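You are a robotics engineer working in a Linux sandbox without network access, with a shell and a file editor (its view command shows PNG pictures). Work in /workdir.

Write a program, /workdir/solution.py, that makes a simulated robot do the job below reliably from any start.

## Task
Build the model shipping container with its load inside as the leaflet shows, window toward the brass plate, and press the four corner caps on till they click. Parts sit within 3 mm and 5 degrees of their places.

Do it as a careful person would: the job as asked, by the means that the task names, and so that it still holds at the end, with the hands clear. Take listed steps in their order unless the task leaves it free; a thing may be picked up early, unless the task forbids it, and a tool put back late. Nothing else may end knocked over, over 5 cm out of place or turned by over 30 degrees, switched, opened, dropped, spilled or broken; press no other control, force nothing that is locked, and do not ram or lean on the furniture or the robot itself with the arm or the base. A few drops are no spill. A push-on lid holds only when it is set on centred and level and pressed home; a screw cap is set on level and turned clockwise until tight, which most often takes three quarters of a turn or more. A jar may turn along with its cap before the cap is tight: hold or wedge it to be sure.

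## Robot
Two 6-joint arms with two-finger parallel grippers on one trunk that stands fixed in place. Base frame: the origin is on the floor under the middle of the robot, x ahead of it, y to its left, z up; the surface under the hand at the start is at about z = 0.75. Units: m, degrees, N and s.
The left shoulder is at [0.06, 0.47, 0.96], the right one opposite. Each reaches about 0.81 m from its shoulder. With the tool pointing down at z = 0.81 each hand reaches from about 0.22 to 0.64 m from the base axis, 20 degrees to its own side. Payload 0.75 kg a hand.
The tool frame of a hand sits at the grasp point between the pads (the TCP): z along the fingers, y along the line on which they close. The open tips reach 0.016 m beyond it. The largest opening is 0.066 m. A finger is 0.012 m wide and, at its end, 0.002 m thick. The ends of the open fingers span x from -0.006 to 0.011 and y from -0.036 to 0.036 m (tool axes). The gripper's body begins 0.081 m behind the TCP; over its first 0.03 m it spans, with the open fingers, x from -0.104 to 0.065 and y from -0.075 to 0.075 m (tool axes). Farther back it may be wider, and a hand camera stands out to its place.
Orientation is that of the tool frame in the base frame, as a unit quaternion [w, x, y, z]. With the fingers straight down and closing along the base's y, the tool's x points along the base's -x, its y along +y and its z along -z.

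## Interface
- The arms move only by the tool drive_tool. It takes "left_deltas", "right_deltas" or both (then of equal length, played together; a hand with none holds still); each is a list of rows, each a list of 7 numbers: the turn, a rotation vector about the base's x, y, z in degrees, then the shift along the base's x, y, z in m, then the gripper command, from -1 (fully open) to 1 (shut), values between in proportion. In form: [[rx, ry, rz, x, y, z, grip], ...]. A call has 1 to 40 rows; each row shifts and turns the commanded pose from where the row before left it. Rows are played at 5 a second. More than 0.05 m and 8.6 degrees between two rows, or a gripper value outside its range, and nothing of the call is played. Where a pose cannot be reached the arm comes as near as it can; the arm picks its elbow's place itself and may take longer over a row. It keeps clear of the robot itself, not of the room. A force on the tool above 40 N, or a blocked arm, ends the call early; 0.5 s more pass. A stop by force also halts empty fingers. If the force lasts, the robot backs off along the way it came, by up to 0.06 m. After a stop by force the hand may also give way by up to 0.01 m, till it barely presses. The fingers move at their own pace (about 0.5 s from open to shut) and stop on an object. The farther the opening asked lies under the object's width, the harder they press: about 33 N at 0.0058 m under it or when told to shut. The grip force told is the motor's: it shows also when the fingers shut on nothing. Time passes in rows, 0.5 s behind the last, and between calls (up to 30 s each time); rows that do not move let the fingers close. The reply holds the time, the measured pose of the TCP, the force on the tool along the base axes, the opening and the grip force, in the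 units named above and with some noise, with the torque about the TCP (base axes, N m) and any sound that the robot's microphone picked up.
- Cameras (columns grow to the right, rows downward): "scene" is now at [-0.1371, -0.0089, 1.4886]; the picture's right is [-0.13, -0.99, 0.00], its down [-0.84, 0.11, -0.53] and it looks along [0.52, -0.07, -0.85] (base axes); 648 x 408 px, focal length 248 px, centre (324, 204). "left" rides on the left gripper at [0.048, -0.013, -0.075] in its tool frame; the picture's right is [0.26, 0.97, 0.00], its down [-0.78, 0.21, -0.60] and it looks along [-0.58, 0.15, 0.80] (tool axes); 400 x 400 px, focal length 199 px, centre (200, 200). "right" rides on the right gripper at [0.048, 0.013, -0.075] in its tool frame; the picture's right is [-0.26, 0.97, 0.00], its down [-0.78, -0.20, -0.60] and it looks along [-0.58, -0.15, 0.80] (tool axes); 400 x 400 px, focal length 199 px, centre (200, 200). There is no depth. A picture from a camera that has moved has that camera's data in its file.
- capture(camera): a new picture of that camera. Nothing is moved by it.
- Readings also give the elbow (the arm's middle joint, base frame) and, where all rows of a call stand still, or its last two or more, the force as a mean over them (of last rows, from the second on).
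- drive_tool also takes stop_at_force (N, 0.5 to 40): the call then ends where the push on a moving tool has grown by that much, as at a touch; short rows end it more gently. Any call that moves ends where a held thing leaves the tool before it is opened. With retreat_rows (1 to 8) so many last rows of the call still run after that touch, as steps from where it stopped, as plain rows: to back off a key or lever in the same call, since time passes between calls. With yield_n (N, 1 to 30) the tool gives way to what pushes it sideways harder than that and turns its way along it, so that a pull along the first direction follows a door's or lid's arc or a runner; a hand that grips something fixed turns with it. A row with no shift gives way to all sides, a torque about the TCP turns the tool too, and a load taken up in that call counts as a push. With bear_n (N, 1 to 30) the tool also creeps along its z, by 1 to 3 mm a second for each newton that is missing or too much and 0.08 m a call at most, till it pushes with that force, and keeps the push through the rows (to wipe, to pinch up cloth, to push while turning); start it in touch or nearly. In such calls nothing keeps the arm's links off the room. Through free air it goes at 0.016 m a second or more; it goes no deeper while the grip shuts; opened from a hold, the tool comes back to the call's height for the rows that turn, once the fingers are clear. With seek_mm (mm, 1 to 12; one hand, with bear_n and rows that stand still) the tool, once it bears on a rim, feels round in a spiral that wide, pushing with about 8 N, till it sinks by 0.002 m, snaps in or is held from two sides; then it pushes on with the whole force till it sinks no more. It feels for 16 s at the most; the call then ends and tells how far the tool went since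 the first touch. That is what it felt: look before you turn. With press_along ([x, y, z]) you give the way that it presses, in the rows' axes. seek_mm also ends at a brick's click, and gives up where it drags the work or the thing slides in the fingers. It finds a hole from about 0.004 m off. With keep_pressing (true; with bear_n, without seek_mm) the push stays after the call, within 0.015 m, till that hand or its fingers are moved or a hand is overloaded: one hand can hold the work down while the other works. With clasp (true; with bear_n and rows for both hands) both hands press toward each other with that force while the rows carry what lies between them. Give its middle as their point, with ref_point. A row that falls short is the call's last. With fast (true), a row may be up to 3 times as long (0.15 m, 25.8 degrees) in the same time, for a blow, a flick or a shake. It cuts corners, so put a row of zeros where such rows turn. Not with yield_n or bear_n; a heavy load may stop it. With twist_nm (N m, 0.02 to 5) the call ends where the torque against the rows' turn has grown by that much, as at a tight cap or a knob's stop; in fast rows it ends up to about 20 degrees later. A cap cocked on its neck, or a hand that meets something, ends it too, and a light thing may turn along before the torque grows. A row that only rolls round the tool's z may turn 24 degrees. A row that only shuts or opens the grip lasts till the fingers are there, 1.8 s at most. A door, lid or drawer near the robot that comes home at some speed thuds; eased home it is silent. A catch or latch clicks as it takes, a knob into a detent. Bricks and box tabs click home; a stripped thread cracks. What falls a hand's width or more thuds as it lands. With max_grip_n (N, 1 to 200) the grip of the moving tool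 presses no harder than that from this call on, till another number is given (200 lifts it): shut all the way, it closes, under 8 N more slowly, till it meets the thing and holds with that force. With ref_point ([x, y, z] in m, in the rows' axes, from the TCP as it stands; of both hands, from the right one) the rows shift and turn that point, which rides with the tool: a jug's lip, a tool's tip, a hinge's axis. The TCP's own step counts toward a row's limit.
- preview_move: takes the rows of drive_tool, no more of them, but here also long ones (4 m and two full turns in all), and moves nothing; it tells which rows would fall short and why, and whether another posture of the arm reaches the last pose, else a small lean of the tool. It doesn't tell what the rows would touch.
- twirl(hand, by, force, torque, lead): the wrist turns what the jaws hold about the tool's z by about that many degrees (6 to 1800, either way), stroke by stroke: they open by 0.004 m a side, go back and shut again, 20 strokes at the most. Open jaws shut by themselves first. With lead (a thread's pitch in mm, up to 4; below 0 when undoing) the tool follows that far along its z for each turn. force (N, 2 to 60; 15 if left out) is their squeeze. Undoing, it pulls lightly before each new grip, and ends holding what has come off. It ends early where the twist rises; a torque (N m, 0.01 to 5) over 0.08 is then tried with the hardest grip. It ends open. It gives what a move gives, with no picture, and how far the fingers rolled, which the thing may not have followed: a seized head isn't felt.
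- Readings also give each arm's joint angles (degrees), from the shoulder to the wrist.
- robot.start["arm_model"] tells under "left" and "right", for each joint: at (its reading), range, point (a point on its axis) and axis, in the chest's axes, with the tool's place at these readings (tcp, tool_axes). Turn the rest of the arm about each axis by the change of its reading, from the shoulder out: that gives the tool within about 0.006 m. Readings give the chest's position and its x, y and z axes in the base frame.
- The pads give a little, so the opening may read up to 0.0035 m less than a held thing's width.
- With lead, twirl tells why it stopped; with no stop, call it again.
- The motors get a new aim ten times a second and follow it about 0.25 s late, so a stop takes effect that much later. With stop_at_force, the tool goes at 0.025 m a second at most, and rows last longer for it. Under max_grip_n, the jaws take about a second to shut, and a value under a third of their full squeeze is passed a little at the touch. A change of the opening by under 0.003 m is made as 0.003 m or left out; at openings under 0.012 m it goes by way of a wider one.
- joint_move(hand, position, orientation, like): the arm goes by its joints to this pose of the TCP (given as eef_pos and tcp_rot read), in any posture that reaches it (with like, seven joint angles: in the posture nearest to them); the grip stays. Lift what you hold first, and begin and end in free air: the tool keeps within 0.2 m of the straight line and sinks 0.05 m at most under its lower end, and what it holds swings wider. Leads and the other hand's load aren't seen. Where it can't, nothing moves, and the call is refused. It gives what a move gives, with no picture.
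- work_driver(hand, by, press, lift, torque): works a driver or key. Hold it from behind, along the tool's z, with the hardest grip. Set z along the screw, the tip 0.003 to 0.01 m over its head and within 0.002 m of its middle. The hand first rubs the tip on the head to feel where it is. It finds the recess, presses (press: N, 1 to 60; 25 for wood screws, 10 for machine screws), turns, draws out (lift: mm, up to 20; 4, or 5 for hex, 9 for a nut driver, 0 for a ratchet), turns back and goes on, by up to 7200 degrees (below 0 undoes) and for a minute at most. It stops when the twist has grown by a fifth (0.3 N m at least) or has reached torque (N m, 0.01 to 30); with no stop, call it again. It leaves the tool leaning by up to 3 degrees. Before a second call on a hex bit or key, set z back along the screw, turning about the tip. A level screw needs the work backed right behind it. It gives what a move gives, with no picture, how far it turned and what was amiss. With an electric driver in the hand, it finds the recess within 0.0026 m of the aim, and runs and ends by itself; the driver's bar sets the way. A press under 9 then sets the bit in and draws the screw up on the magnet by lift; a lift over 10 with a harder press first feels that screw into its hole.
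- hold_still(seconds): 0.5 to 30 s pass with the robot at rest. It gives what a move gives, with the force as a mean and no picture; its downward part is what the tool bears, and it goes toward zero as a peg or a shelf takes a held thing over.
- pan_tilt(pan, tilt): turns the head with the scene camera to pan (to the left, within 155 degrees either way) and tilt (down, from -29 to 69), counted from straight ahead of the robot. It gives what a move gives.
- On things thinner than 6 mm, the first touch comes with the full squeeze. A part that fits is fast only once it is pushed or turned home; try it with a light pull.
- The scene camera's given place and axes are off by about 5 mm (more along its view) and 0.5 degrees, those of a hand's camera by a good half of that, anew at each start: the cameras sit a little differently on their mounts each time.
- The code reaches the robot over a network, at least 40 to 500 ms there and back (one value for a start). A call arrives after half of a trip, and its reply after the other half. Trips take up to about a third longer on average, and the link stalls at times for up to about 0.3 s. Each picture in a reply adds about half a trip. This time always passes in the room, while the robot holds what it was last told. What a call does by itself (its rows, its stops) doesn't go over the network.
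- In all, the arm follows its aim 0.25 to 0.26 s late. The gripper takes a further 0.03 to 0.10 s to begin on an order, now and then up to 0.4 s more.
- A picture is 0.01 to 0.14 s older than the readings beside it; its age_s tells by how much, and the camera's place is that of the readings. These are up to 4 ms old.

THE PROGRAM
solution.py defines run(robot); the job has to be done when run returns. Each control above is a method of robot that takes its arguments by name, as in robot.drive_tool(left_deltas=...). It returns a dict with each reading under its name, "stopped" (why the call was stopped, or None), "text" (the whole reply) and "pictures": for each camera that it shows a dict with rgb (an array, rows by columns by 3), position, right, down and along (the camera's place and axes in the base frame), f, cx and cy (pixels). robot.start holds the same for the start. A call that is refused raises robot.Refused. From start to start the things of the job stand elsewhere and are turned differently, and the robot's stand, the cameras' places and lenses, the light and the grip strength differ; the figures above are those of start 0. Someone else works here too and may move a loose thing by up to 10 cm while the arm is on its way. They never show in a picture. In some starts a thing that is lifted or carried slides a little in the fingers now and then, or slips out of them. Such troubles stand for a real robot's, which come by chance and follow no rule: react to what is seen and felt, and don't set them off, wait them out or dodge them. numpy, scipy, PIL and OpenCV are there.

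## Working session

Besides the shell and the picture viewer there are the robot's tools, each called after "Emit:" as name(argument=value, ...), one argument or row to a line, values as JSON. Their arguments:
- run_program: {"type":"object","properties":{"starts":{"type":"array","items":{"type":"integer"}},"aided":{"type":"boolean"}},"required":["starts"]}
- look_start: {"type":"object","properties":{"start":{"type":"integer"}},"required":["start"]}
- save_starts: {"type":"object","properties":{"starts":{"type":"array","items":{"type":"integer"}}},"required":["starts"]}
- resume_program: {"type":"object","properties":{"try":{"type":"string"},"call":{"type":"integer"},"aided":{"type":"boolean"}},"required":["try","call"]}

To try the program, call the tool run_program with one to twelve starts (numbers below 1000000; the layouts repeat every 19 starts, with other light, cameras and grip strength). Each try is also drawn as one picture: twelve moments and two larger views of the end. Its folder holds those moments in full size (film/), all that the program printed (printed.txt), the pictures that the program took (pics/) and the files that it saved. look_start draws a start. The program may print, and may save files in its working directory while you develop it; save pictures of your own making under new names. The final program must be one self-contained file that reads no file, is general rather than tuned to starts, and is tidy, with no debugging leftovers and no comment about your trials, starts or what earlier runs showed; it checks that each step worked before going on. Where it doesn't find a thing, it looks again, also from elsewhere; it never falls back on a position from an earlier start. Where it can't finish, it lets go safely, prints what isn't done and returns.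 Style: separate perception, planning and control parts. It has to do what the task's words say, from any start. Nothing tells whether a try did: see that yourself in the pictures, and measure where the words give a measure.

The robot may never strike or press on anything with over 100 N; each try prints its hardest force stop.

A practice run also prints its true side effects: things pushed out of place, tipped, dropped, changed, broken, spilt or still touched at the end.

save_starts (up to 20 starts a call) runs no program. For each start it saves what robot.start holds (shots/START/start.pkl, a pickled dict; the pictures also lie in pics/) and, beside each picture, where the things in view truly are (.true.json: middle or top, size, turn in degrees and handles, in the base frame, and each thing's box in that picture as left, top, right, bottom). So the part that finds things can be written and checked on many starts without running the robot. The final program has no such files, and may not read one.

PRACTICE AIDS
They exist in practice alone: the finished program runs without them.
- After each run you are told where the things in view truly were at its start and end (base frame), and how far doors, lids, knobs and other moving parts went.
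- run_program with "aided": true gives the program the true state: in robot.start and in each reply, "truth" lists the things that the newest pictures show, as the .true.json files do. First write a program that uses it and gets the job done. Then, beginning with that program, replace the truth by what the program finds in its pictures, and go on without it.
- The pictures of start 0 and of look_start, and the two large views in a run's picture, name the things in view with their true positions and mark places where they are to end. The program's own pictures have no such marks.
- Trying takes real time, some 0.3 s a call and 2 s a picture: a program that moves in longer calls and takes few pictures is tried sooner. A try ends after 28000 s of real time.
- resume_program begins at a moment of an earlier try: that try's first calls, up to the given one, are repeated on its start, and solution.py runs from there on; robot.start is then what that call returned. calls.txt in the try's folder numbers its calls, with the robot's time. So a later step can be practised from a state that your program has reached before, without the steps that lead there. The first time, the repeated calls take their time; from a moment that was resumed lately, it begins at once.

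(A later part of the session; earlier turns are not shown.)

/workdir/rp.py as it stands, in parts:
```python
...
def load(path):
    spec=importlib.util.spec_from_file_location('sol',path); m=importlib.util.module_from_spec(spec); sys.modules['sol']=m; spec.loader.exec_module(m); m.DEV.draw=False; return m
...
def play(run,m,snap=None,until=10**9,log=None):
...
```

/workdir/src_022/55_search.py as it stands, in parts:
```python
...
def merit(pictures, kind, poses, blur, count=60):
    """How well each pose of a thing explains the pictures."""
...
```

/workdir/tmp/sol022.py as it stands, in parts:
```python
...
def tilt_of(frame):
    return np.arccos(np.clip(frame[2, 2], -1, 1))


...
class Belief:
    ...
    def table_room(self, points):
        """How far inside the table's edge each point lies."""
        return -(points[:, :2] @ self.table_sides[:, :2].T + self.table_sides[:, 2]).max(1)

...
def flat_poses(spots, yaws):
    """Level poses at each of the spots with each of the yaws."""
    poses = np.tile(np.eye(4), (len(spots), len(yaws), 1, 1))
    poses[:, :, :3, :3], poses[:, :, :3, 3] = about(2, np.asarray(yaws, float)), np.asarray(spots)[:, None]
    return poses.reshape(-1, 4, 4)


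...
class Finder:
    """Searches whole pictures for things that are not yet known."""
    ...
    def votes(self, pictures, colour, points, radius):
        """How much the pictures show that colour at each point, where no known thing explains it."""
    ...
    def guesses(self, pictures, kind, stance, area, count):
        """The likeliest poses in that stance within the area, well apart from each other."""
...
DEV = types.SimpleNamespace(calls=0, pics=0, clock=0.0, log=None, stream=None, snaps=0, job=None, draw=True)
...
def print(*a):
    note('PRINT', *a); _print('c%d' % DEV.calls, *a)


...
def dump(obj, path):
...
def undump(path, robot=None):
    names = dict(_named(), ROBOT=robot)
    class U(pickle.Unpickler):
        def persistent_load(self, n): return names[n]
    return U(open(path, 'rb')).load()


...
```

```bash
cd /workdir; python3 fin.py 022 2>&1 | tail -30; grep -v "saw\|settled\|reconsider board" runs/022_start75/log.txt | cut -c1-220 | tail -45
```

```text
022_start64 3 pallet 1.0/1.0/0.0/1.0
022_start65 17 pallet 1.0/0.0/0.0/0.0 bin 0.8/1.0/0.0/0.0 marble 0.0/0.0/0.0/0.0 drum 2.3/0.0/0.0/0.0 post 1.9/0.0/1.0/0.0 short 0.7/0.0/0.0/0.0 long 0.5/0.0/0.0/0.0 window 1.4/0.0/0.0/0.0 door 1.5/0.0/0.0/0.0 roof 0.0/0.0/0.0/0.0 cap 0.2/0.0/0.0/0.0
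022_start66 15 pallet 1.4/0.0/0.0/0.0 bin 1.1/1.0/0.0/0.0 marble 0.0/0.0/0.0/0.0 drum 1.4/0.0/0.0/0.0 post 1.1/0.0/1.0/0.0 short 0.8/0.0/0.0/0.0 long 1.0/0.0/0.0/0.0 window 1.3/0.0/0.0/0.0 door 0.9/0.0/0.0/0.0
022_start67 15 pallet 1.1/0.0/0.0/0.0 bin 1.0/1.0/0.0/0.0 marble 1.0/0.0/0.0/0.0 drum 1.0/0.0/0.0/0.0 post 1.2/0.0/0.0/0.0 short 1.4/0.0/0.0/0.0 long 0.8/0.0/0.0/0.0 window 0.2/0.0/0.0/0.0 door 0.0/0.0/0.0/0.0
022_start68 15 pallet 0.8/0.0/1.0/0.0 bin 1.1/1.0/1.0/0.0 marble 0.0/0.0/0.0/0.0 drum 0.7/0.0/0.0/0.0 post 1.3/0.0/1.0/0.0 short 0.9/0.0/0.0/0.0 long 1.0/0.0/0.0/0.0 window 0.6/0.0/1.0/0.0 door 1.0/0.0/1.0/0.0
022_start69 15 pallet 2.0/0.0/1.0/0.0 bin 1.3/1.0/1.0/0.0 marble 1.0/0.0/1.0/0.0 drum 0.8/0.0/0.0/0.0 post 2.1/0.0/1.0/0.0 short 1.1/0.0/1.0/0.0 long 1.1/0.0/0.0/0.0 window 0.5/0.0/1.0/0.0 door 1.1/0.0/0.0/0.0
022_start70 15 pallet 1.0/0.0/0.0/0.0 bin 1.2/1.0/0.0/0.0 marble 2.0/0.0/0.0/0.0 drum 0.7/0.0/0.0/0.0 post 0.6/0.0/1.0/0.0 short 0.5/0.0/0.0/0.0 long 0.6/0.0/0.0/0.0 window 0.4/0.0/0.0/0.0 door 0.9/0.0/0.0/0.0
022_start71 15 pallet 1.3/0.0/0.0/0.0 bin 1.3/1.0/0.0/0.0 marble 0.0/0.0/0.0/0.0 drum 1.0/0.0/0.0/0.0 post 1.0/0.0/1.0/0.0 short 0.2/0.0/0.0/0.0 long 0.3/0.0/0.0/0.0 window 1.0/0.0/0.0/0.0 door 1.2/0.0/0.0/0.0
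022_start72 15 pallet 1.1/0.0/0.0/0.0 bin 1.4/1.0/0.0/0.0 marble 0.0/0.0/0.0/0.0 drum 0.1/0.0/0.0/0.0 post 1.2/0.0/0.0/0.0 short 1.0/0.0/0.0/0.0 long 0.6/0.0/0.0/0.0 window 0.8/0.0/0.0/0.0 door 0.4/0.0/0.0/0.0
022_start73 15 pallet 1.4/0.0/0.0/0.0 bin 0.6/1.0/0.0/0.0 marble 1.0/0.0/0.0/0.0 drum 0.9/0.0/0.0/0.0 post 1.1/0.0/0.0/0.0 short 0.6/0.0/0.0/0.0 long 0.3/0.0/0.0/0.0 window 0.3/0.0/0.0/0.0 door 0.5/0.0/0.0/0.0
022_start74 15 pallet 1.0/0.0/0.0/0.0 bin 0.7/1.0/0.0/0.0 marble 0.0/0.0/0.0/0.0 drum 1.1/0.0/0.0/0.0 post 1.0/0.0/0.0/0.0 short 0.8/0.0/0.0/0.0 long 0.3/0.0/0.0/0.0 window 0.3/0.0/0.0/0.0 door 0.8/0.0/0.0/0.0
022_start75 0 
c49 p23 t101  found long wall 1.047 0.909 [ 0.563 -0.399  0.796] 1.094
c49 p23 t101  found window 0.855 0.837 [ 0.512 -0.399  0.797] 0.345
c49 p23 t101  found short wall 1.008 0.815 [0.411 0.12  0.796] 0.937
c49 p23 t101  found bin 1.031 0.889 [0.331 0.142 0.779] 0.023
c49 p23 t101  found bin 0.987 0.843 [ 0.393 -0.395  0.778] 0.093
c49 p23 t101  found drum 1.160 0.825 [ 0.236 -0.49   0.767] 90.006
c49 p23 t101  found post 0.796 0.893 [0.41 0.26 0.8 ] 0.067
c49 p23 t101  found post 0.767 0.868 [0.41 0.31 0.81] 0.045
c49 p23 t101  found post 0.682 0.680 [ 0.47 -0.5   0.81] 8.879
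c49 p23 t101  found post 0.715 0.566 [ 0.47 -0.43  0.81] 0.345
c49 p23 t101  found door 0.726 0.440 [ 0.467 -0.33   0.796] 4.768
c49 p23 t101  found marble block 0.866 0.867 [ 0.417 -0.471  0.785] 0.099
c49 p23 t101  found cap 1.008 0.946 [ 0.316 -0.321  0.768] 0.012
c49 p23 t101  found cap 0.968 0.878 [0.378 0.282 0.77 ] 0.011
c49 p23 t101  found cap 0.846 0.854 [ 0.272 -0.376  0.758] 89.978
c49 p23 t101  found pallet 0.990 0.871 [0.302 0.303 0.771] 0.033
c49 p23 t101  found pallet 0.974 0.879 [ 0.392 -0.307  0.77 ] 0.077
c49 p23 t101  found pallet 0.968 0.903 [0.334 0.218 0.771] 0.030
c56 p26 t150  found post 0.846 0.938 [ 0.46 -0.5   0.8 ] 0.134
c62 p29 t168  found post 0.797 0.867 [ 0.46 -0.43  0.8 ] 0.162
c69 p32 t192  found door 0.738 0.833 [ 0.463 -0.324  0.796] 0.920
c73 p33 t205  PRINT Traceback (most recent call last):
  File "solution.py", line 3286, in run
    if not RESUME: job.prepare()
                   ~~~~~~~~~~~^^
  File "solution.py", line 3268, in prepare
    _prepare(self)
    ~~~~~~~~^^^^^^
  File "solution.py", line 3115, in prepare
    self.scout.survey()
    ~~~~~~~~~~~~~~~~~^^
  File "solution.py", line 2446, in survey
    self.find_all(pictures, centre)
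    ~~~~~~~~~~~~~^^^^^^^^^^^^^^^^^^
  File "solution.py", line 2476, in find_all
    while len(self.belief.all(kind)) < kind.count and self.search(kind):
                                                      ~~~~~~~~~~~^^^^^^
  File "solution.py", line 2501, in search
    for spots in self.haunts(kind, near):
                 ~~~~~~~~~~~^^^^^^^^^^^^
  File "solution.py", line 2492, in haunts
    yield from self.finder.hints(scene, kind, 3)[:, None] + np.array([(-2, 0, 0), (2, 0, 0)]) * 0.01
               ~~~~~~~~~~~~~~~~~~~~~~~~~~~~~~~~~~~~~~~~~~~^~~~~~~~~~~~~~~~~~~~~~~~~~~~~~~~~~~~~~~~~~
ValueError: operands could not be broadcast together with shapes (0,1) (2,3) 
```

```bash
cd /workdir; grep -v "saw\|settled\|reconsider\|drag" runs/022_start64/log.txt | cut -c1-200 | head -130
```

```text
c4 p1 t5  plinth [  0.34   0.47  -0.   177.1 ] [  0.38   0.48  -0.   176.74] [ 0.29  0.55 -0.34 83.86] [ 0.29  0.55 -0.33 91.65]
c14 p6 t25  calibration [0.95 0.94 0.94 0.97 0.94]
c37 p17 t76  calibration [0.9  0.96 0.93 0.95 0.94]
c49 p23 t100  brass -6.776
c49 p23 t100  found board 0.801 0.752 [0.488 0.242 0.756] 0.027
c49 p23 t100  found board 0.826 0.872 [ 0.476 -0.349  0.756] 0.010
c49 p23 t100  found roof 0.925 0.947 [0.578 0.272 0.774] 0.189
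c49 p23 t100  found long wall 0.956 0.943 [ 0.606 -0.349  0.796] 0.499
c49 p23 t100  found window 0.772 0.872 [ 0.556 -0.349  0.797] 0.239
c49 p23 t100  found short wall 0.974 0.903 [0.462 0.163 0.796] 0.403
c49 p23 t100  found bin 0.946 0.878 [ 0.436 -0.346  0.779] 0.011
c49 p23 t100  found bin 0.916 0.844 [0.308 0.133 0.771] 26.392
c49 p23 t100  found drum 1.041 0.894 [ 0.276 -0.279  0.767] 89.893
c49 p23 t100  found post 0.764 0.930 [0.47 0.3  0.8 ] 0.234
c49 p23 t100  found post 0.777 0.885 [0.48 0.35 0.8 ] 0.094
c49 p23 t100  found post 0.713 0.860 [ 0.51 -0.45  0.8 ] 0.060
c49 p23 t100  found post 0.719 0.769 [ 0.51 -0.38  0.8 ] 0.667
c49 p23 t100  found door 0.598 0.770 [ 0.506 -0.275  0.796] 0.578
c49 p23 t100  found marble block 0.818 0.911 [ 0.441 -0.408  0.785] 0.023
c49 p23 t100  found cap 0.956 0.952 [ 0.369 -0.473  0.769] 0.008
c49 p23 t100  found cap 0.942 0.959 [ 0.392 -0.433  0.769] 0.015
c49 p23 t100  found cap 0.931 0.960 [0.469 0.245 0.768] 0.008
c49 p23 t100  found cap 0.935 0.911 [ 0.412 -0.204  0.758] 89.988
c49 p23 t100  found pallet 0.923 0.967 [ 0.436 -0.258  0.77 ] 0.028
c49 p23 t100  found pallet 0.915 0.952 [0.402 0.218 0.769] 0.003
c49 p23 t100  found pallet 0.841 0.886 [0.337 0.338 0.766] 22.512
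c49 p23 t100  calib left [-0.62  0.01 -0.36  1.87  1.46 -0.94] [ 0.26  1.56 -0.14] mount [ 0.11  0.   -0.    0.7   1.85 -0.04] sd [0.032 0.206 0.277 0.347 0.246 0.245]
c49 p23 t100  calib right [-0.87  0.05 -0.39  2.99  1.23 -0.58] [ 0.88 -2.29 -1.39] mount [ 0.22  0.08  0.06  0.51 -1.72 -8.86] sd [0.033 0.205 0.276 0.378 0.25  0.227]
c49 p23 t100  SNAP 49 cpu 31.091
c49 p23 t100  === FILL pallet [-0.064  0.     0.018] plinth [ 0.489 -0.009 -0.064]
c49 p23 t100  slide 57.459 [(np.float64(6.582833537255825), np.int64(30))]
c55 p24 t142  shut 5.900
c67 p25 t165  slide 17.796 [(np.float64(5.153758564511291), np.int64(175))]
c73 p26 t179  shut 5.900
c87 p27 t207  slide 13.561 [(np.float64(4.858595660891552), np.int64(4))]
c94 p28 t221  shut 5.900
c102 p29 t238  slide 14.306 [(np.float64(3.8691144870686247), np.int64(161))]
c110 p30 t256  shut 5.900
c120 p31 t277  slide 3.010 []
c120 p31 t277  plan direct 0.927
c120 p31 t277  move pallet left [0.402 0.218 0.769] 0.004 True
c130 p32 t301  shut 49.100
c135 p34 t317  lined up pallet 2 [-0.4  -0.36 -0.29  0.37 -0.29 -1.64] 2.363
c144 p36 t332  dip pallet [ 0.36  0.26  0.1  -0.81  0.18 -4.32]
c149 p38 t338  seat pallet [ 0.037 -0.003 -0.007  0.519 -0.436 -0.097] -0.080
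c149 p38 t338  SNAP 149 cpu 37.239
c149 p38 t338  === FILL pallet [0.    0.    0.018] plinth [ 0.4  -0.06 -0.87]
c157 p41 t364  found pallet 0.874 0.924 [0.338 0.337 0.766] 21.535
c157 p41 t364  plan direct 2.295
c157 p41 t364  move pallet left [0.338 0.337 0.766] 21.535 True
c168 p45 t401  found pallet 0.686 0.504 [0.375 0.371 0.78 ] 86.782
c174 p48 t414  found pallet 0.789 0.588 [0.47 0.28 0.78] 89.625
c187 p54 t456  found pallet 0.656 0.577 [ 0.35 -0.    0.8 ] 80.908
c194 p57 t483  found pallet 0.682 0.573 [ 0.36  -0.011  0.794] 37.093
c198 p59 t492  found pallet 0.915 0.552 [0.457 0.117 0.763] 94.737
c204 p62 t510  found pallet 0.830 0.534 [0.522 0.109 0.776] 98.808
c209 p64 t526  found pallet 0.744 0.638 [ 0.334 -0.367  0.779] 91.478
c215 p67 t548  found pallet 0.888 0.604 [ 0.331 -0.265  0.788] 96.810
c215 p67 t548  plan direct 1.007
c215 p67 t548  move pallet right [ 0.436 -0.258  0.77 ] 0.030 True
c224 p68 t570  shut 49.100
c229 p70 t586  lined up pallet 2 [ 0.11  0.27 -0.02  0.07  1.33 -0.38] 2.363
c233 p72 t592  dip pallet [-0.23 -0.03 -0.03  0.03 -0.72 -3.01]
c238 p74 t598  seat pallet [-0.05   0.042  0.085 -0.369  0.412 -0.132] -0.091
c238 p74 t598  SNAP 238 cpu 60.131
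c238 p74 t598  === FILL pallet [0.064 0.    0.018] plinth [ 0.4  -0.06 -0.87]
c247 p77 t628  found pallet 0.709 0.648 [ 0.441 -0.105  0.781] 45.358
c253 p80 t642  found pallet 0.726 0.662 [ 0.364 -0.129  0.771] 98.445
c259 p83 t665  found pallet 0.761 0.506 [ 0.351 -0.025  0.785] 14.404
c266 p86 t682  found pallet 0.867 0.443 [0.337 0.22  0.785] 84.956
c272 p89 t702  found pallet 0.755 0.475 [0.346 0.31  0.785] 106.712
c277 p91 t721  found pallet 0.915 0.756 [ 0.45  -0.228  0.767] 89.937
c283 p94 t740  found pallet 0.745 0.436 [ 0.368 -0.226  0.784] 94.658
c288 p96 t754  found pallet 0.747 0.482 [0.347 0.29  0.766] 114.123
c295 p99 t780  found pallet 0.708 0.495 [0.423 0.36  0.766] 42.101
c302 p102 t799  found pallet 0.889 0.717 [ 0.332 -0.256  0.787] 90.268
c308 p105 t819  found pallet 0.683 0.448 [ 0.346 -0.327  0.767] 39.533
c314 p108 t833  found pallet 0.752 0.586 [ 0.556 -0.228  0.758] 100.706
c320 p111 t851  found pallet 0.833 0.602 [ 0.538 -0.323  0.789] 82.475
c326 p114 t864  found pallet 0.704 0.423 [ 0.479 -0.401  0.786] 89.984
c332 p117 t881  found pallet 0.720 0.417 [ 0.373 -0.353  0.782] 23.009
c339 p120 t904  found pallet 1.000 0.615 [0.589 0.107 0.761] 86.051
c345 p123 t924  found pallet 0.775 0.686 [0.5  0.12 0.8 ] 85.207
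c351 p126 t943  found pallet 0.737 0.390 [0.461 0.211 0.79 ] 91.319
c357 p129 t958  found pallet 1.082 0.580 [0.517 0.244 0.787] 89.291
c363 p132 t976  found pallet 0.845 0.480 [0.509 0.304 0.783] 80.076
c370 p135 t994  found pallet 0.832 0.622 [0.343 0.199 0.766] 86.316
c376 p138 t1014  found pallet 0.751 0.544 [0.344 0.292 0.782] 106.548
c380 p140 t1024  found pallet 0.891 0.554 [0.349 0.287 0.764] 90.132
c387 p143 t1051  found pallet 0.674 0.433 [0.36  0.213 0.773] 13.300
c392 p145 t1066  found pallet 0.786 0.573 [ 0.332 -0.378  0.769] 84.696
c398 p148 t1087  found pallet 0.807 0.717 [ 0.41 -0.32  0.8 ] 88.319
c404 p151 t1106  found pallet 0.819 0.415 [ 0.49 -0.38  0.8 ] 89.777
c410 p154 t1120  found pallet 0.886 0.723 [ 0.542 -0.232  0.798] 79.685
c416 p157 t1139  found pallet 0.777 0.625 [ 0.548 -0.339  0.788] 76.840
c423 p160 t1158  found pallet 0.798 0.582 [ 0.35 -0.03  0.81] 78.765
c429 p163 t1180  found pallet 0.818 0.649 [ 0.39 -0.07  0.81] 79.744
c437 p166 t1210  found pallet 0.800 0.604 [ 0.415 -0.155  0.795] 99.428
c445 p169 t1238  found pallet 0.848 0.618 [0.457 0.115 0.767] 93.981
c452 p172 t1264  found pallet 0.838 0.517 [0.535 0.11  0.761] 98.577
c459 p175 t1281  found pallet 0.887 0.515 [0.337 0.206 0.787] 89.572
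c470 p180 t1312  found pallet 0.841 0.534 [0.351 0.309 0.762] 88.893
c477 p183 t1337  found pallet 0.730 0.732 [0.349 0.196 0.77 ] 14.244
c483 p186 t1360  found pallet 0.685 0.856 [ 0.438 -0.113  0.774] 20.613
c490 p189 t1387  found pallet 0.749 0.612 [ 0.398 -0.062  0.785] 179.660
c496 p192 t1404  found pallet 0.749 0.533 [ 0.559 -0.223  0.786] 89.990
c502 p195 t1423  found pallet 0.697 0.767 [ 0.439 -0.118  0.776] 30.376
c508 p198 t1443  found pallet 0.744 0.470 [ 0.404 -0.065  0.792] 27.046
c514 p201 t1455  found pallet 0.790 0.773 [ 0.401 -0.065  0.78 ] 14.225
c520 p204 t1475  found pallet 0.742 0.645 [ 0.357 -0.018  0.783] 170.860
c527 p207 t1494  found pallet 0.766 0.499 [0.344 0.24  0.763] 112.331
c538 p212 t1534  found pallet 0.836 0.699 [ 0.335 -0.384  0.75 ] 90.505
c544 p215 t1554  found pallet 1.056 0.687 [ 0.332 -0.287  0.792] 94.655
c556 p221 t1587  found pallet 0.880 0.617 [ 0.342 -0.1    0.772] 94.240
c562 p224 t1610  found pallet 0.824 0.629 [ 0.351 -0.02   0.786] 0.938
c570 p227 t1640  found pallet 0.725 0.729 [ 0.41  -0.056  0.799] 79.015
c577 p230 t1668  found pallet 0.857 0.629 [ 0.36  -0.018  0.786] 22.786
c584 p233 t1697  found pallet 0.686 0.751 [ 0.4   -0.063  0.779] 173.135
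c591 p236 t1720  found pallet 0.723 0.799 [0.494 0.126 0.786] 107.802
c599 p239 t1748  found pallet 0.835 0.679 [0.455 0.2   0.798] 89.363
c605 p242 t1772  found pallet 0.896 0.604 [0.517 0.274 0.787] 89.931
c611 p245 t1792  found pallet 0.869 0.519 [0.516 0.327 0.782] 113.650
c617 p248 t1807  found pallet 0.771 0.664 [0.599 0.125 0.764] 153.918
c624 p251 t1830  found pallet 0.717 0.495 [0.568 0.135 0.784] 81.336
c635 p256 t1859  found pallet 0.879 0.495 [0.349 0.273 0.787] 78.530
c641 p259 t1878  found pallet 0.871 0.704 [0.351 0.191 0.799] 76.326
c653 p265 t1914  found pallet 0.880 0.600 [0.493 0.287 0.787] 89.986
c667 p271 t1954  found pallet 0.888 0.696 [ 0.394 -0.061  0.786] 179.905
c673 p274 t1973  found pallet 0.725 0.596 [ 0.353 -0.011  0.785] 158.957
c678 p276 t1989  found pallet 0.846 0.597 [0.347 0.267 0.764] 93.630
```

```bash
cd /workdir; awk '$1 ~ /^c(15[0-9]|16[0-9]|17[0-9]|18[0-7])$/' runs/022_start64/log.txt | cut -c1-230 | head -70; cat pv.py; cat rp.py
```

```text
c153 p39 t352    saw l  6
c155 p40 t358    saw l plint:0.89/341 palle:0.86/36 6
c157 p41 t364    saw l plint:0.87/226 8
c157 p41 t364    saw l board:0.87/228 1
c157 p41 t364    saw l board:0.77/191 1
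c157 p41 t364    saw l board:0.87/228 1
c157 p41 t364    saw l board:0.77/191 1
c157 p41 t364  reconsider board 3 [1.38 0.82] [1.24 0.82] [-0.007 -0.012  0.038  0.196 -0.243  0.295]
c157 p41 t364    saw l  0
c157 p41 t364    saw l  0
c157 p41 t364    saw l  0
c157 p41 t364    saw l  0
c157 p41 t364  reconsider board 3 [0. 0.] [-0.03  0.  ] [0. 0. 0. 0. 0. 0.]
c157 p41 t364    saw l palle:0.91/169 1
c157 p41 t364    saw l palle:0.91/169 1
c157 p41 t364    saw l palle:0.65/117 1
c157 p41 t364    saw l palle:0.80/117 1
c157 p41 t364    saw l palle:0.87/117 1
c157 p41 t364    saw l palle:0.90/117 1
c157 p41 t364    saw l palle:0.64/166 1
c157 p41 t364    saw l palle:0.70/160 1
c157 p41 t364    saw l palle:0.39/111 1
c157 p41 t364    saw l palle:0.83/91 1
c157 p41 t364    saw l palle:0.23/111 1
c157 p41 t364    saw l palle:0.86/91 1
c157 p41 t364    saw l palle:0.93/169 1
c157 p41 t364    saw l palle:0.91/169 1
c157 p41 t364  found pallet 0.874 0.924 [0.338 0.337 0.766] 21.535
c157 p41 t364  plan direct 2.295
c157 p41 t364  move pallet left [0.338 0.337 0.766] 21.535 True
c161 p42 t377    saw l board:1.00/115 palle:0.06/147 2
c163 p43 t383    saw l plint:0.89/228 6
c165 p44 t391    saw l  4
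c168 p45 t401    saw l plint:0.91/231 7
c168 p45 t401    saw l board:0.89/116 1
c168 p45 t401    saw l board:0.87/124 1
c168 p45 t401    saw l board:0.89/117 1
c168 p45 t401    saw l board:0.86/124 1
c168 p45 t401  reconsider board 3 [1.7  0.89] [1.63 0.88] [ 0.018 -0.01   0.049  0.384 -0.078  0.145]
c168 p45 t401    saw l  0
c168 p45 t401    saw l  0
c168 p45 t401    saw l  0
c168 p45 t401    saw l  0
c168 p45 t401  reconsider board 3 [0. 0.] [-0.03  0.  ] [0. 0. 0. 0. 0. 0.]
c168 p45 t401    saw l palle:0.45/133 1
c168 p45 t401    saw l palle:0.24/48 1
c168 p45 t401    saw l palle:0.26/103 1
c168 p45 t401    saw l palle:0.36/57 1
c168 p45 t401    saw l palle:0.18/89 1
c168 p45 t401    saw l palle:0.27/51 1
c168 p45 t401    saw l palle:0.25/142 1
c168 p45 t401    saw l palle:0.54/57 1
c168 p45 t401    saw l palle:0.40/147 1
c168 p45 t401    saw l palle:0.03/57 1
c168 p45 t401    saw l palle:0.34/77 1
c168 p45 t401    saw l palle:0.48/48 1
c168 p45 t401    saw l palle:0.41/143 1
c168 p45 t401    saw l palle:0.03/57 1
c168 p45 t401  found pallet 0.686 0.504 [0.375 0.371 0.78 ] 86.782
c170 p46 t406    saw l plint:0.97/124 3
c172 p47 t411    saw l  5
c174 p48 t414    saw l  6
c174 p48 t414    saw l palle:0.51/82 1
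c174 p48 t414    saw l palle:0.19/17 1
c174 p48 t414    saw l palle:0.70/73 1
c174 p48 t414    saw l palle:0.24/15 1
c174 p48 t414    saw l palle:0.55/38 1
c174 p48 t414    saw l palle:0.26/81 1
c174 p48 t414    saw l palle:0.74/106 1
c174 p48 t414    saw l palle:0.33/17 1
"""pv.py run call call ... : raw pictures taken at these calls (with overlay if prefixed o) -> tmp/a.png"""
from rp import *
import os
S=stream(sys.argv[1]); num={}; n=0
for s in S[1:]:
    for p in s[3].get('pictures',{}).values(): n+=1; num[s[0]]=(n,p)
ims=[]
for a in sys.argv[2:]:
    c=int(a.lstrip('o')); c=max(k for k in num if k<=c); n,p=num[c]; f=f'runs/{sys.argv[1]}/ov/{n:03d}.jpg'
    im=cv2.imread(f) if a[0]=='o' and os.path.exists(f) else (255*(pic(p)['rgb'][...,::-1]/255.)**.7).astype(np.uint8)
    k=600/max(im.shape); im=cv2.resize(im,None,fx=k,fy=k,interpolation=cv2.INTER_AREA if k<1 else cv2.INTER_CUBIC); im=np.pad(im,((0,600-im.shape[0]),(0,600-im.shape[1]),(0,0)))
    cv2.putText(im,'c%d'%c,(5,590),0,.8,(255,255,255),2); ims.append(im)
w=3 if len(ims)>4 else 2 if len(ims)==4 else len(ims); ims+=[ims[0]*0]*(-len(ims)%w)
cv2.imwrite('tmp/a.png',np.vstack([np.hstack(ims[i:i+w]) for i in range(0,len(ims),w)]))
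"""replay a recorded run through the solution.py that made it (or another file)"""
import os; os.environ['OMP_NUM_THREADS']='1'
import pickle, sys, numpy as np, cv2, importlib.util
np.set_printoptions(suppress=True,linewidth=220,precision=2)
def stream(run):
    out=[]; f=open(f'/workdir/runs/{run}/stream.pkl','rb')
    while True:
        try: out.append(pickle.load(f))
        except EOFError: return out
def load(path):
    spec=importlib.util.spec_from_file_location('sol',path); m=importlib.util.module_from_spec(spec); sys.modules['sol']=m; spec.loader.exec_module(m); m.DEV.draw=False; return m
class Done(BaseException): pass
def pic(p): return dict(p,rgb=cv2.imdecode(p['rgb'],-1))
class Replay:
    class Refused(Exception): pass
    def __init__(self,S,m,until=10**9): self.S={s[0]:s for s in S}; self.m=m; self.start=S[0][3]; self.until=until
    def __getattr__(self,control):
        def call(**kw):
            n=self.m.DEV.calls
            if n>self.until or n not in self.S: raise Done()
            _,c,k,r,t=self.S[n]
            if c!=control: print('diverged at',n,c,control); raise Done()
            return dict(r,pictures={a:pic(p) for a,p in r['pictures'].items()})
        return call
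def play(run,m,snap=None,until=10**9,log=None):
    S=stream(run); robot=m.Recorder(Replay(S,m,until)); m.DEV.log=log; m.snapshot=lambda job:None
    try:
        if snap:
            job,m.DEV.calls,m.DEV.pics,m.RANDOM.bit_generator.state=m.undump(f'/workdir/runs/{run}/snap/{snap:04d}.pkl',robot); m.DEV.job=job
        else:
            job=m.DEV.job=m.Job(robot); job.prepare()
        job.build()
    except Done: pass
    return job
```

```bash
cd /workdir; python3 pv.py 022_start64 o157 o161 o163 o165 o168 o170
```

```text
(no output)
```

View /workdir/tmp/a.png

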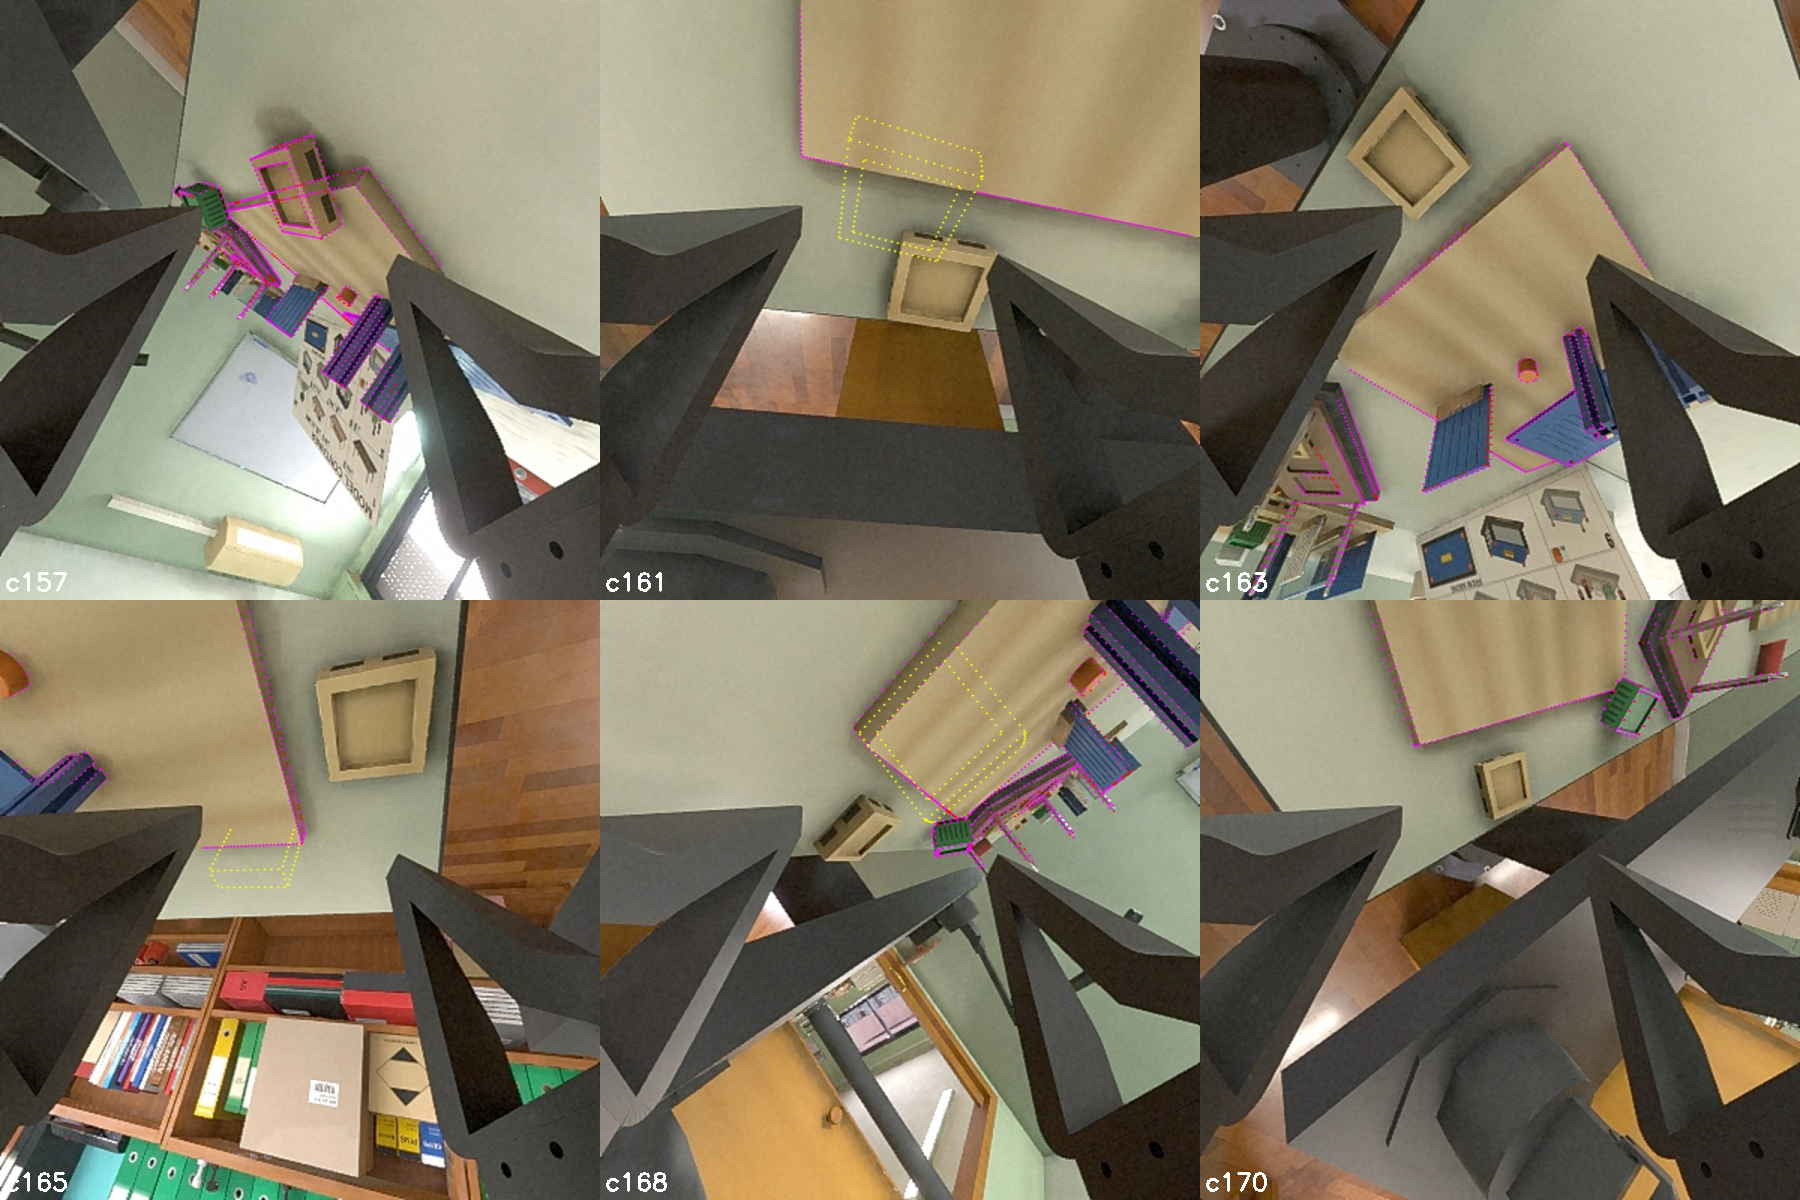

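```bash
cd /workdir; cat > tmp/dumpins.py <<'EOF'
"""dumpins.py run sol snap until : dumps the state before each askew find"""
import sys; sys.path.insert(0,'/workdir')
from rp import *
run,sol,snap,until=sys.argv[1],sys.argv[2],int(sys.argv[3]),int(sys.argv[4])
m=load(sol); f0=m.Finder.find
def find(self,pictures,kind,wanted,area,askew=False):
    if wanted==1 and len(pictures)<9: m.dump((m.DEV.job,pictures,kind,area),'/workdir/tmp/ins/%s_%s_%04d_%s.pkl'%(run[:3],run[9:],m.DEV.calls,kind.name[:3]))
    return f0(self,pictures,kind,wanted,area,askew)
m.Finder.find=find
play(run,m,snap or None,until)
EOF
python3 tmp/dumpins.py 022_start64 tmp/sol022.py 149 188; ls tmp/ins/022*; cat > tmp/k13.py <<'EOF'
import sys; sys.path.insert(0,'/workdir')
from rp import *
m=load('/workdir/solution.py')
job,pictures,kind,area=m.undump('/workdir/tmp/ins/022_64_0168_pal.pkl'); b=job.belief; F=job.scout.finder
print(b.table_sides.round(3)); p=np.array([[0.291,0.313,0.758]]); print('room',b.table_room(p), area.min(0),area.max(0))
print('votes',F.votes(pictures,'wood',p,0.036), [F.votes([q],'wood',p,0.036) for q in pictures])
for st in kind.stances:
    for g in F.guesses(pictures,kind,st,area,4): print(g[:3,3],np.degrees(m.tilt_of(g)),m.merit(pictures,kind,g[None],2.5))
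true=m.flat_poses([(x,y,.75) for x in np.arange(.28,.305,.001) for y in np.arange(.305,.32,.001)],np.radians(np.arange(80,90)))
me=m.merit(pictures,kind,true,2.5); print(true[me.argmax()][:3,3],me.max())
EOF
python3 tmp/k13.py; sed -n 1,112p src/55_search.py
```

```text
tmp/ins/022_64_0157_pal.pkl
tmp/ins/022_64_0168_pal.pkl
tmp/ins/022_64_0174_pal.pkl
tmp/ins/022_64_0180_pal.pkl
tmp/ins/022_64_0187_pal.pkl
[[ 0.08  1.   -0.41]
 [-0.71 -0.71 -0.22]
 [ 0.   -1.   -0.57]
 [-1.    0.    0.26]
 [ 1.   -0.   -0.71]
 [ 0.99  0.13 -0.69]
 [-0.73  0.69 -0.01]
 [-0.95  0.31  0.21]]
room [-0.03] [0.3  0.23 0.75] [0.45 0.39 0.75]
votes [0.96] [array([0.92]), array([0.91]), array([0.94])]
[0.36 0.27 0.76] 0.0 [0.68]
[0.37 0.35 0.76] 0.0 [0.68]
[0.36 0.29 0.76] 0.0 [0.67]
[0.35 0.25 0.76] 0.0 [0.66]
[0.38 0.36 0.79] 90.0 [0.6]
[0.41 0.36 0.79] 90.0 [0.58]
[0.37 0.32 0.79] 90.0 [0.56]
[0.36 0.26 0.79] 90.0 [0.56]
[0.36 0.27 0.78] 180.0 [0.71]
[0.36 0.25 0.78] 180.0 [0.67]
[0.36 0.32 0.78] 180.0 [0.66]
[0.37 0.35 0.78] 180.0 [0.66]
[0.29 0.31 0.75] 1.0904014672255002


# ======================================================================================
# Perception: searching pictures for the pose of a thing
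# ======================================================================================

RANDOM = np.random.default_rng(1)


def judge(picture, kind, poses, blur, count):
    """For each pose, sums of evidence and of weight: edges, colour inside, colour just outside."""
    marks, outline_only = kind.sketches[count]
    points, tangents, first, second = np.float32(marks).transpose(1, 0, 2)
    views = np.float32(inverse(picture.pose) @ poses)
    turns, shifts = views[:, :3, :3].transpose(1, 0, 2).reshape(-1, 3), views[:, :3, 3].T[..., None]
    eyes = -np.einsum("nij,ni->nj", views[:, :3, :3], views[:, :3, 3])
    width, height = picture.size

    def land(local):
        x, y, z = (turns @ np.float32(local).T).reshape(3, len(poses), -1) + shifts
        near = 1 / np.maximum(z, 0.01)
        x, y = x * near, y * near
        column = (x * picture.focal + float(picture.centre[0] + 0.5)).clip(0, width - 1).astype(np.int32)
        row = (y * picture.focal + float(picture.centre[1] + 0.5)).clip(0, height - 1).astype(np.int32)
        index = row * int(width) + column
        return x, y, near, index, picture.free.take(index) * (z > 0.02)

    fronts = [eyes @ normals.T > (points * normals).sum(1) for normals in (first, second)]
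    outline = fronts[0] ^ fronts[1]
    x, y, near, index, free = land(points)
    dx, dy, dz = (turns @ tangents.T).reshape(3, len(poses), -1)
    dx, dy = dx - x * dz, dy - y * dz
    length = np.sqrt(dx * dx + dy * dy) + 1e-6
    weight = (outline | (fronts[0] & ~outline_only)) * free * near
    field = picture.ridges(blur).reshape(-1, 2).take(index, 0).astype(np.float32)
    sums = [(weight * (field[..., 0] * (dx * dx - dy * dy) + 2 * field[..., 1] * dx * dy) / length).sum(1) / count,
            (weight * length).sum(1) / count]
    colour = picture.colour(kind.colour)
    for local, chosen in ((kind.filling, 1), (points[::2] + 3 * MM * (first + second)[::2], outline[:, ::2])):
        _, _, near, index, free = land(local)
        weight = chosen * free * near / len(local)
        sums += [(weight * colour.take(index)).sum(1), weight.sum(1)]
    return np.array(sums)


def merit(pictures, kind, poses, blur, count=60):
    """How well each pose of a thing explains the pictures."""
    sums, middles = np.zeros((6, len(poses))), poses[:, :3] @ np.r_[kind.shape.middle, 1]
    for picture in pictures:
        shown = np.flatnonzero(picture.covers(middles, kind.shape.radius))
        for first in range(0, len(shown), 1500):
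            chosen = shown[first:first + 1500]
            sums[:, chosen] += judge(picture, kind, poses[chosen], blur, count)
    edges, inside, outside = sums[::2] / 100 / (sums[1::2] + [[0.4], [0.6], [0.2]])
    return edges + 0.5 * inside - (0 if kind is PALLET else 0.35) * outside


def nudged(start, twists):
    steps = np.tile(np.eye(4), (len(twists), 1, 1))
    steps[:, :3, :3], steps[:, :3, 3] = Rotation.from_rotvec(twists[:, :3]).as_matrix(), twists[:, 3:]
    return start @ steps


def anneal(pictures, kind, start, root, blur, count):
    """The best pose near the start and its merit; root @ root.T is the covariance of the twist to it.

    The steps are measured in pixels and shrink together with the blur of the edges.
    """
    points = kind.sketches[60][0][:, 0]
    probes = nudged(start, np.vstack([np.zeros(6), 0.01 * root.T]))
    moves = []
    for picture in pictures:
        pixels = np.array([picture.project(apply(probe, points)) for probe in probes])
        shown = picture.lookup(picture.free, apply(start, points))[1] > 0
        moves.append((pixels[1:, shown] - pixels[0, shown]).reshape(6, -1) / 0.01)
    moves = np.hstack(moves)
    squares, directions = np.linalg.eigh(moves @ moves.T / max(moves.shape[1], 1))
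    best, steps = np.zeros((1, 6)), np.eye(6)
    levels = [level for level in (6, 4, 2.5) if level <= blur] + [1.6, 1.6, 1, 1, 1]
    for number, level in enumerate(levels):
        noise = RANDOM.standard_normal((count * (1 if number else 3), 6)) @ steps.T
        tries = np.vstack([best, best[np.arange(len(noise)) % len(best)] + noise])
        merits = merit(pictures, kind, nudged(start, tries @ root.T), level, 60 if level > 3 else 200)
        order = np.argsort(0.003 * (tries ** 2).sum(1) - merits)
        best, left = tries[order[:max(3, count // (10 + 3 * number))]], len(levels) - number
        steps = directions / np.sqrt(4 + squares.clip(0) / (level * min(0.5, 0.1 * left)) ** 2)
    return nudge(start, root @ best[0]), merits[order[0]]


def align(traces, base, root):
    """The twist of a base under which the edges of all these things, which ride on it, best meet the picture's."""
    rows = np.vstack([trace.rows @ adjoint(inverse(trace.thing.pose) @ base.pose) for trace in traces]) @ root
    pixels, normals = (np.vstack([getattr(trace, name) for trace in traces]) for name in ("pixels", "normals"))
    steps, clear = traces[0].picture.profiles(pixels, normals, 30)
    crests = np.float32((clear >= cv2.dilate(clear, np.ones((1, 3)))) * np.clip(1.5 * clear - 0.5, 0, 1))
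    best = np.zeros((1, 6))
    for blur, stride, count, kept in (4, 1, 4000, 40), (2, 0.12, 2000, 12), (1.2, 0.04, 600, 1):
        field = np.minimum(2.5 * blur * cv2.GaussianBlur(crests, (0, 1), blur), 1)
        tries = np.vstack([best, best[np.arange(count) % len(best)] + stride * RANDOM.standard_normal((count, 6))])
        columns = np.int32(2 * (tries @ rows.T - steps[0]) + 0.5).clip(0, len(steps) - 1)
        best = tries[np.argsort(0.003 * (tries ** 2).sum(1) - field[np.arange(len(rows)), columns].mean(1))[:kept]]
    return root @ best[0]


def root_of(cov):
    values, vectors = np.linalg.eigh(cov)
    return vectors * np.sqrt(values.clip(0))


def about_middle(kind, sigmas):
    """A root of the covariance for turns about a thing's middle rather than its origin."""
    return adjoint(pose(kind.shape.middle)) @ np.diag(sigmas)
```

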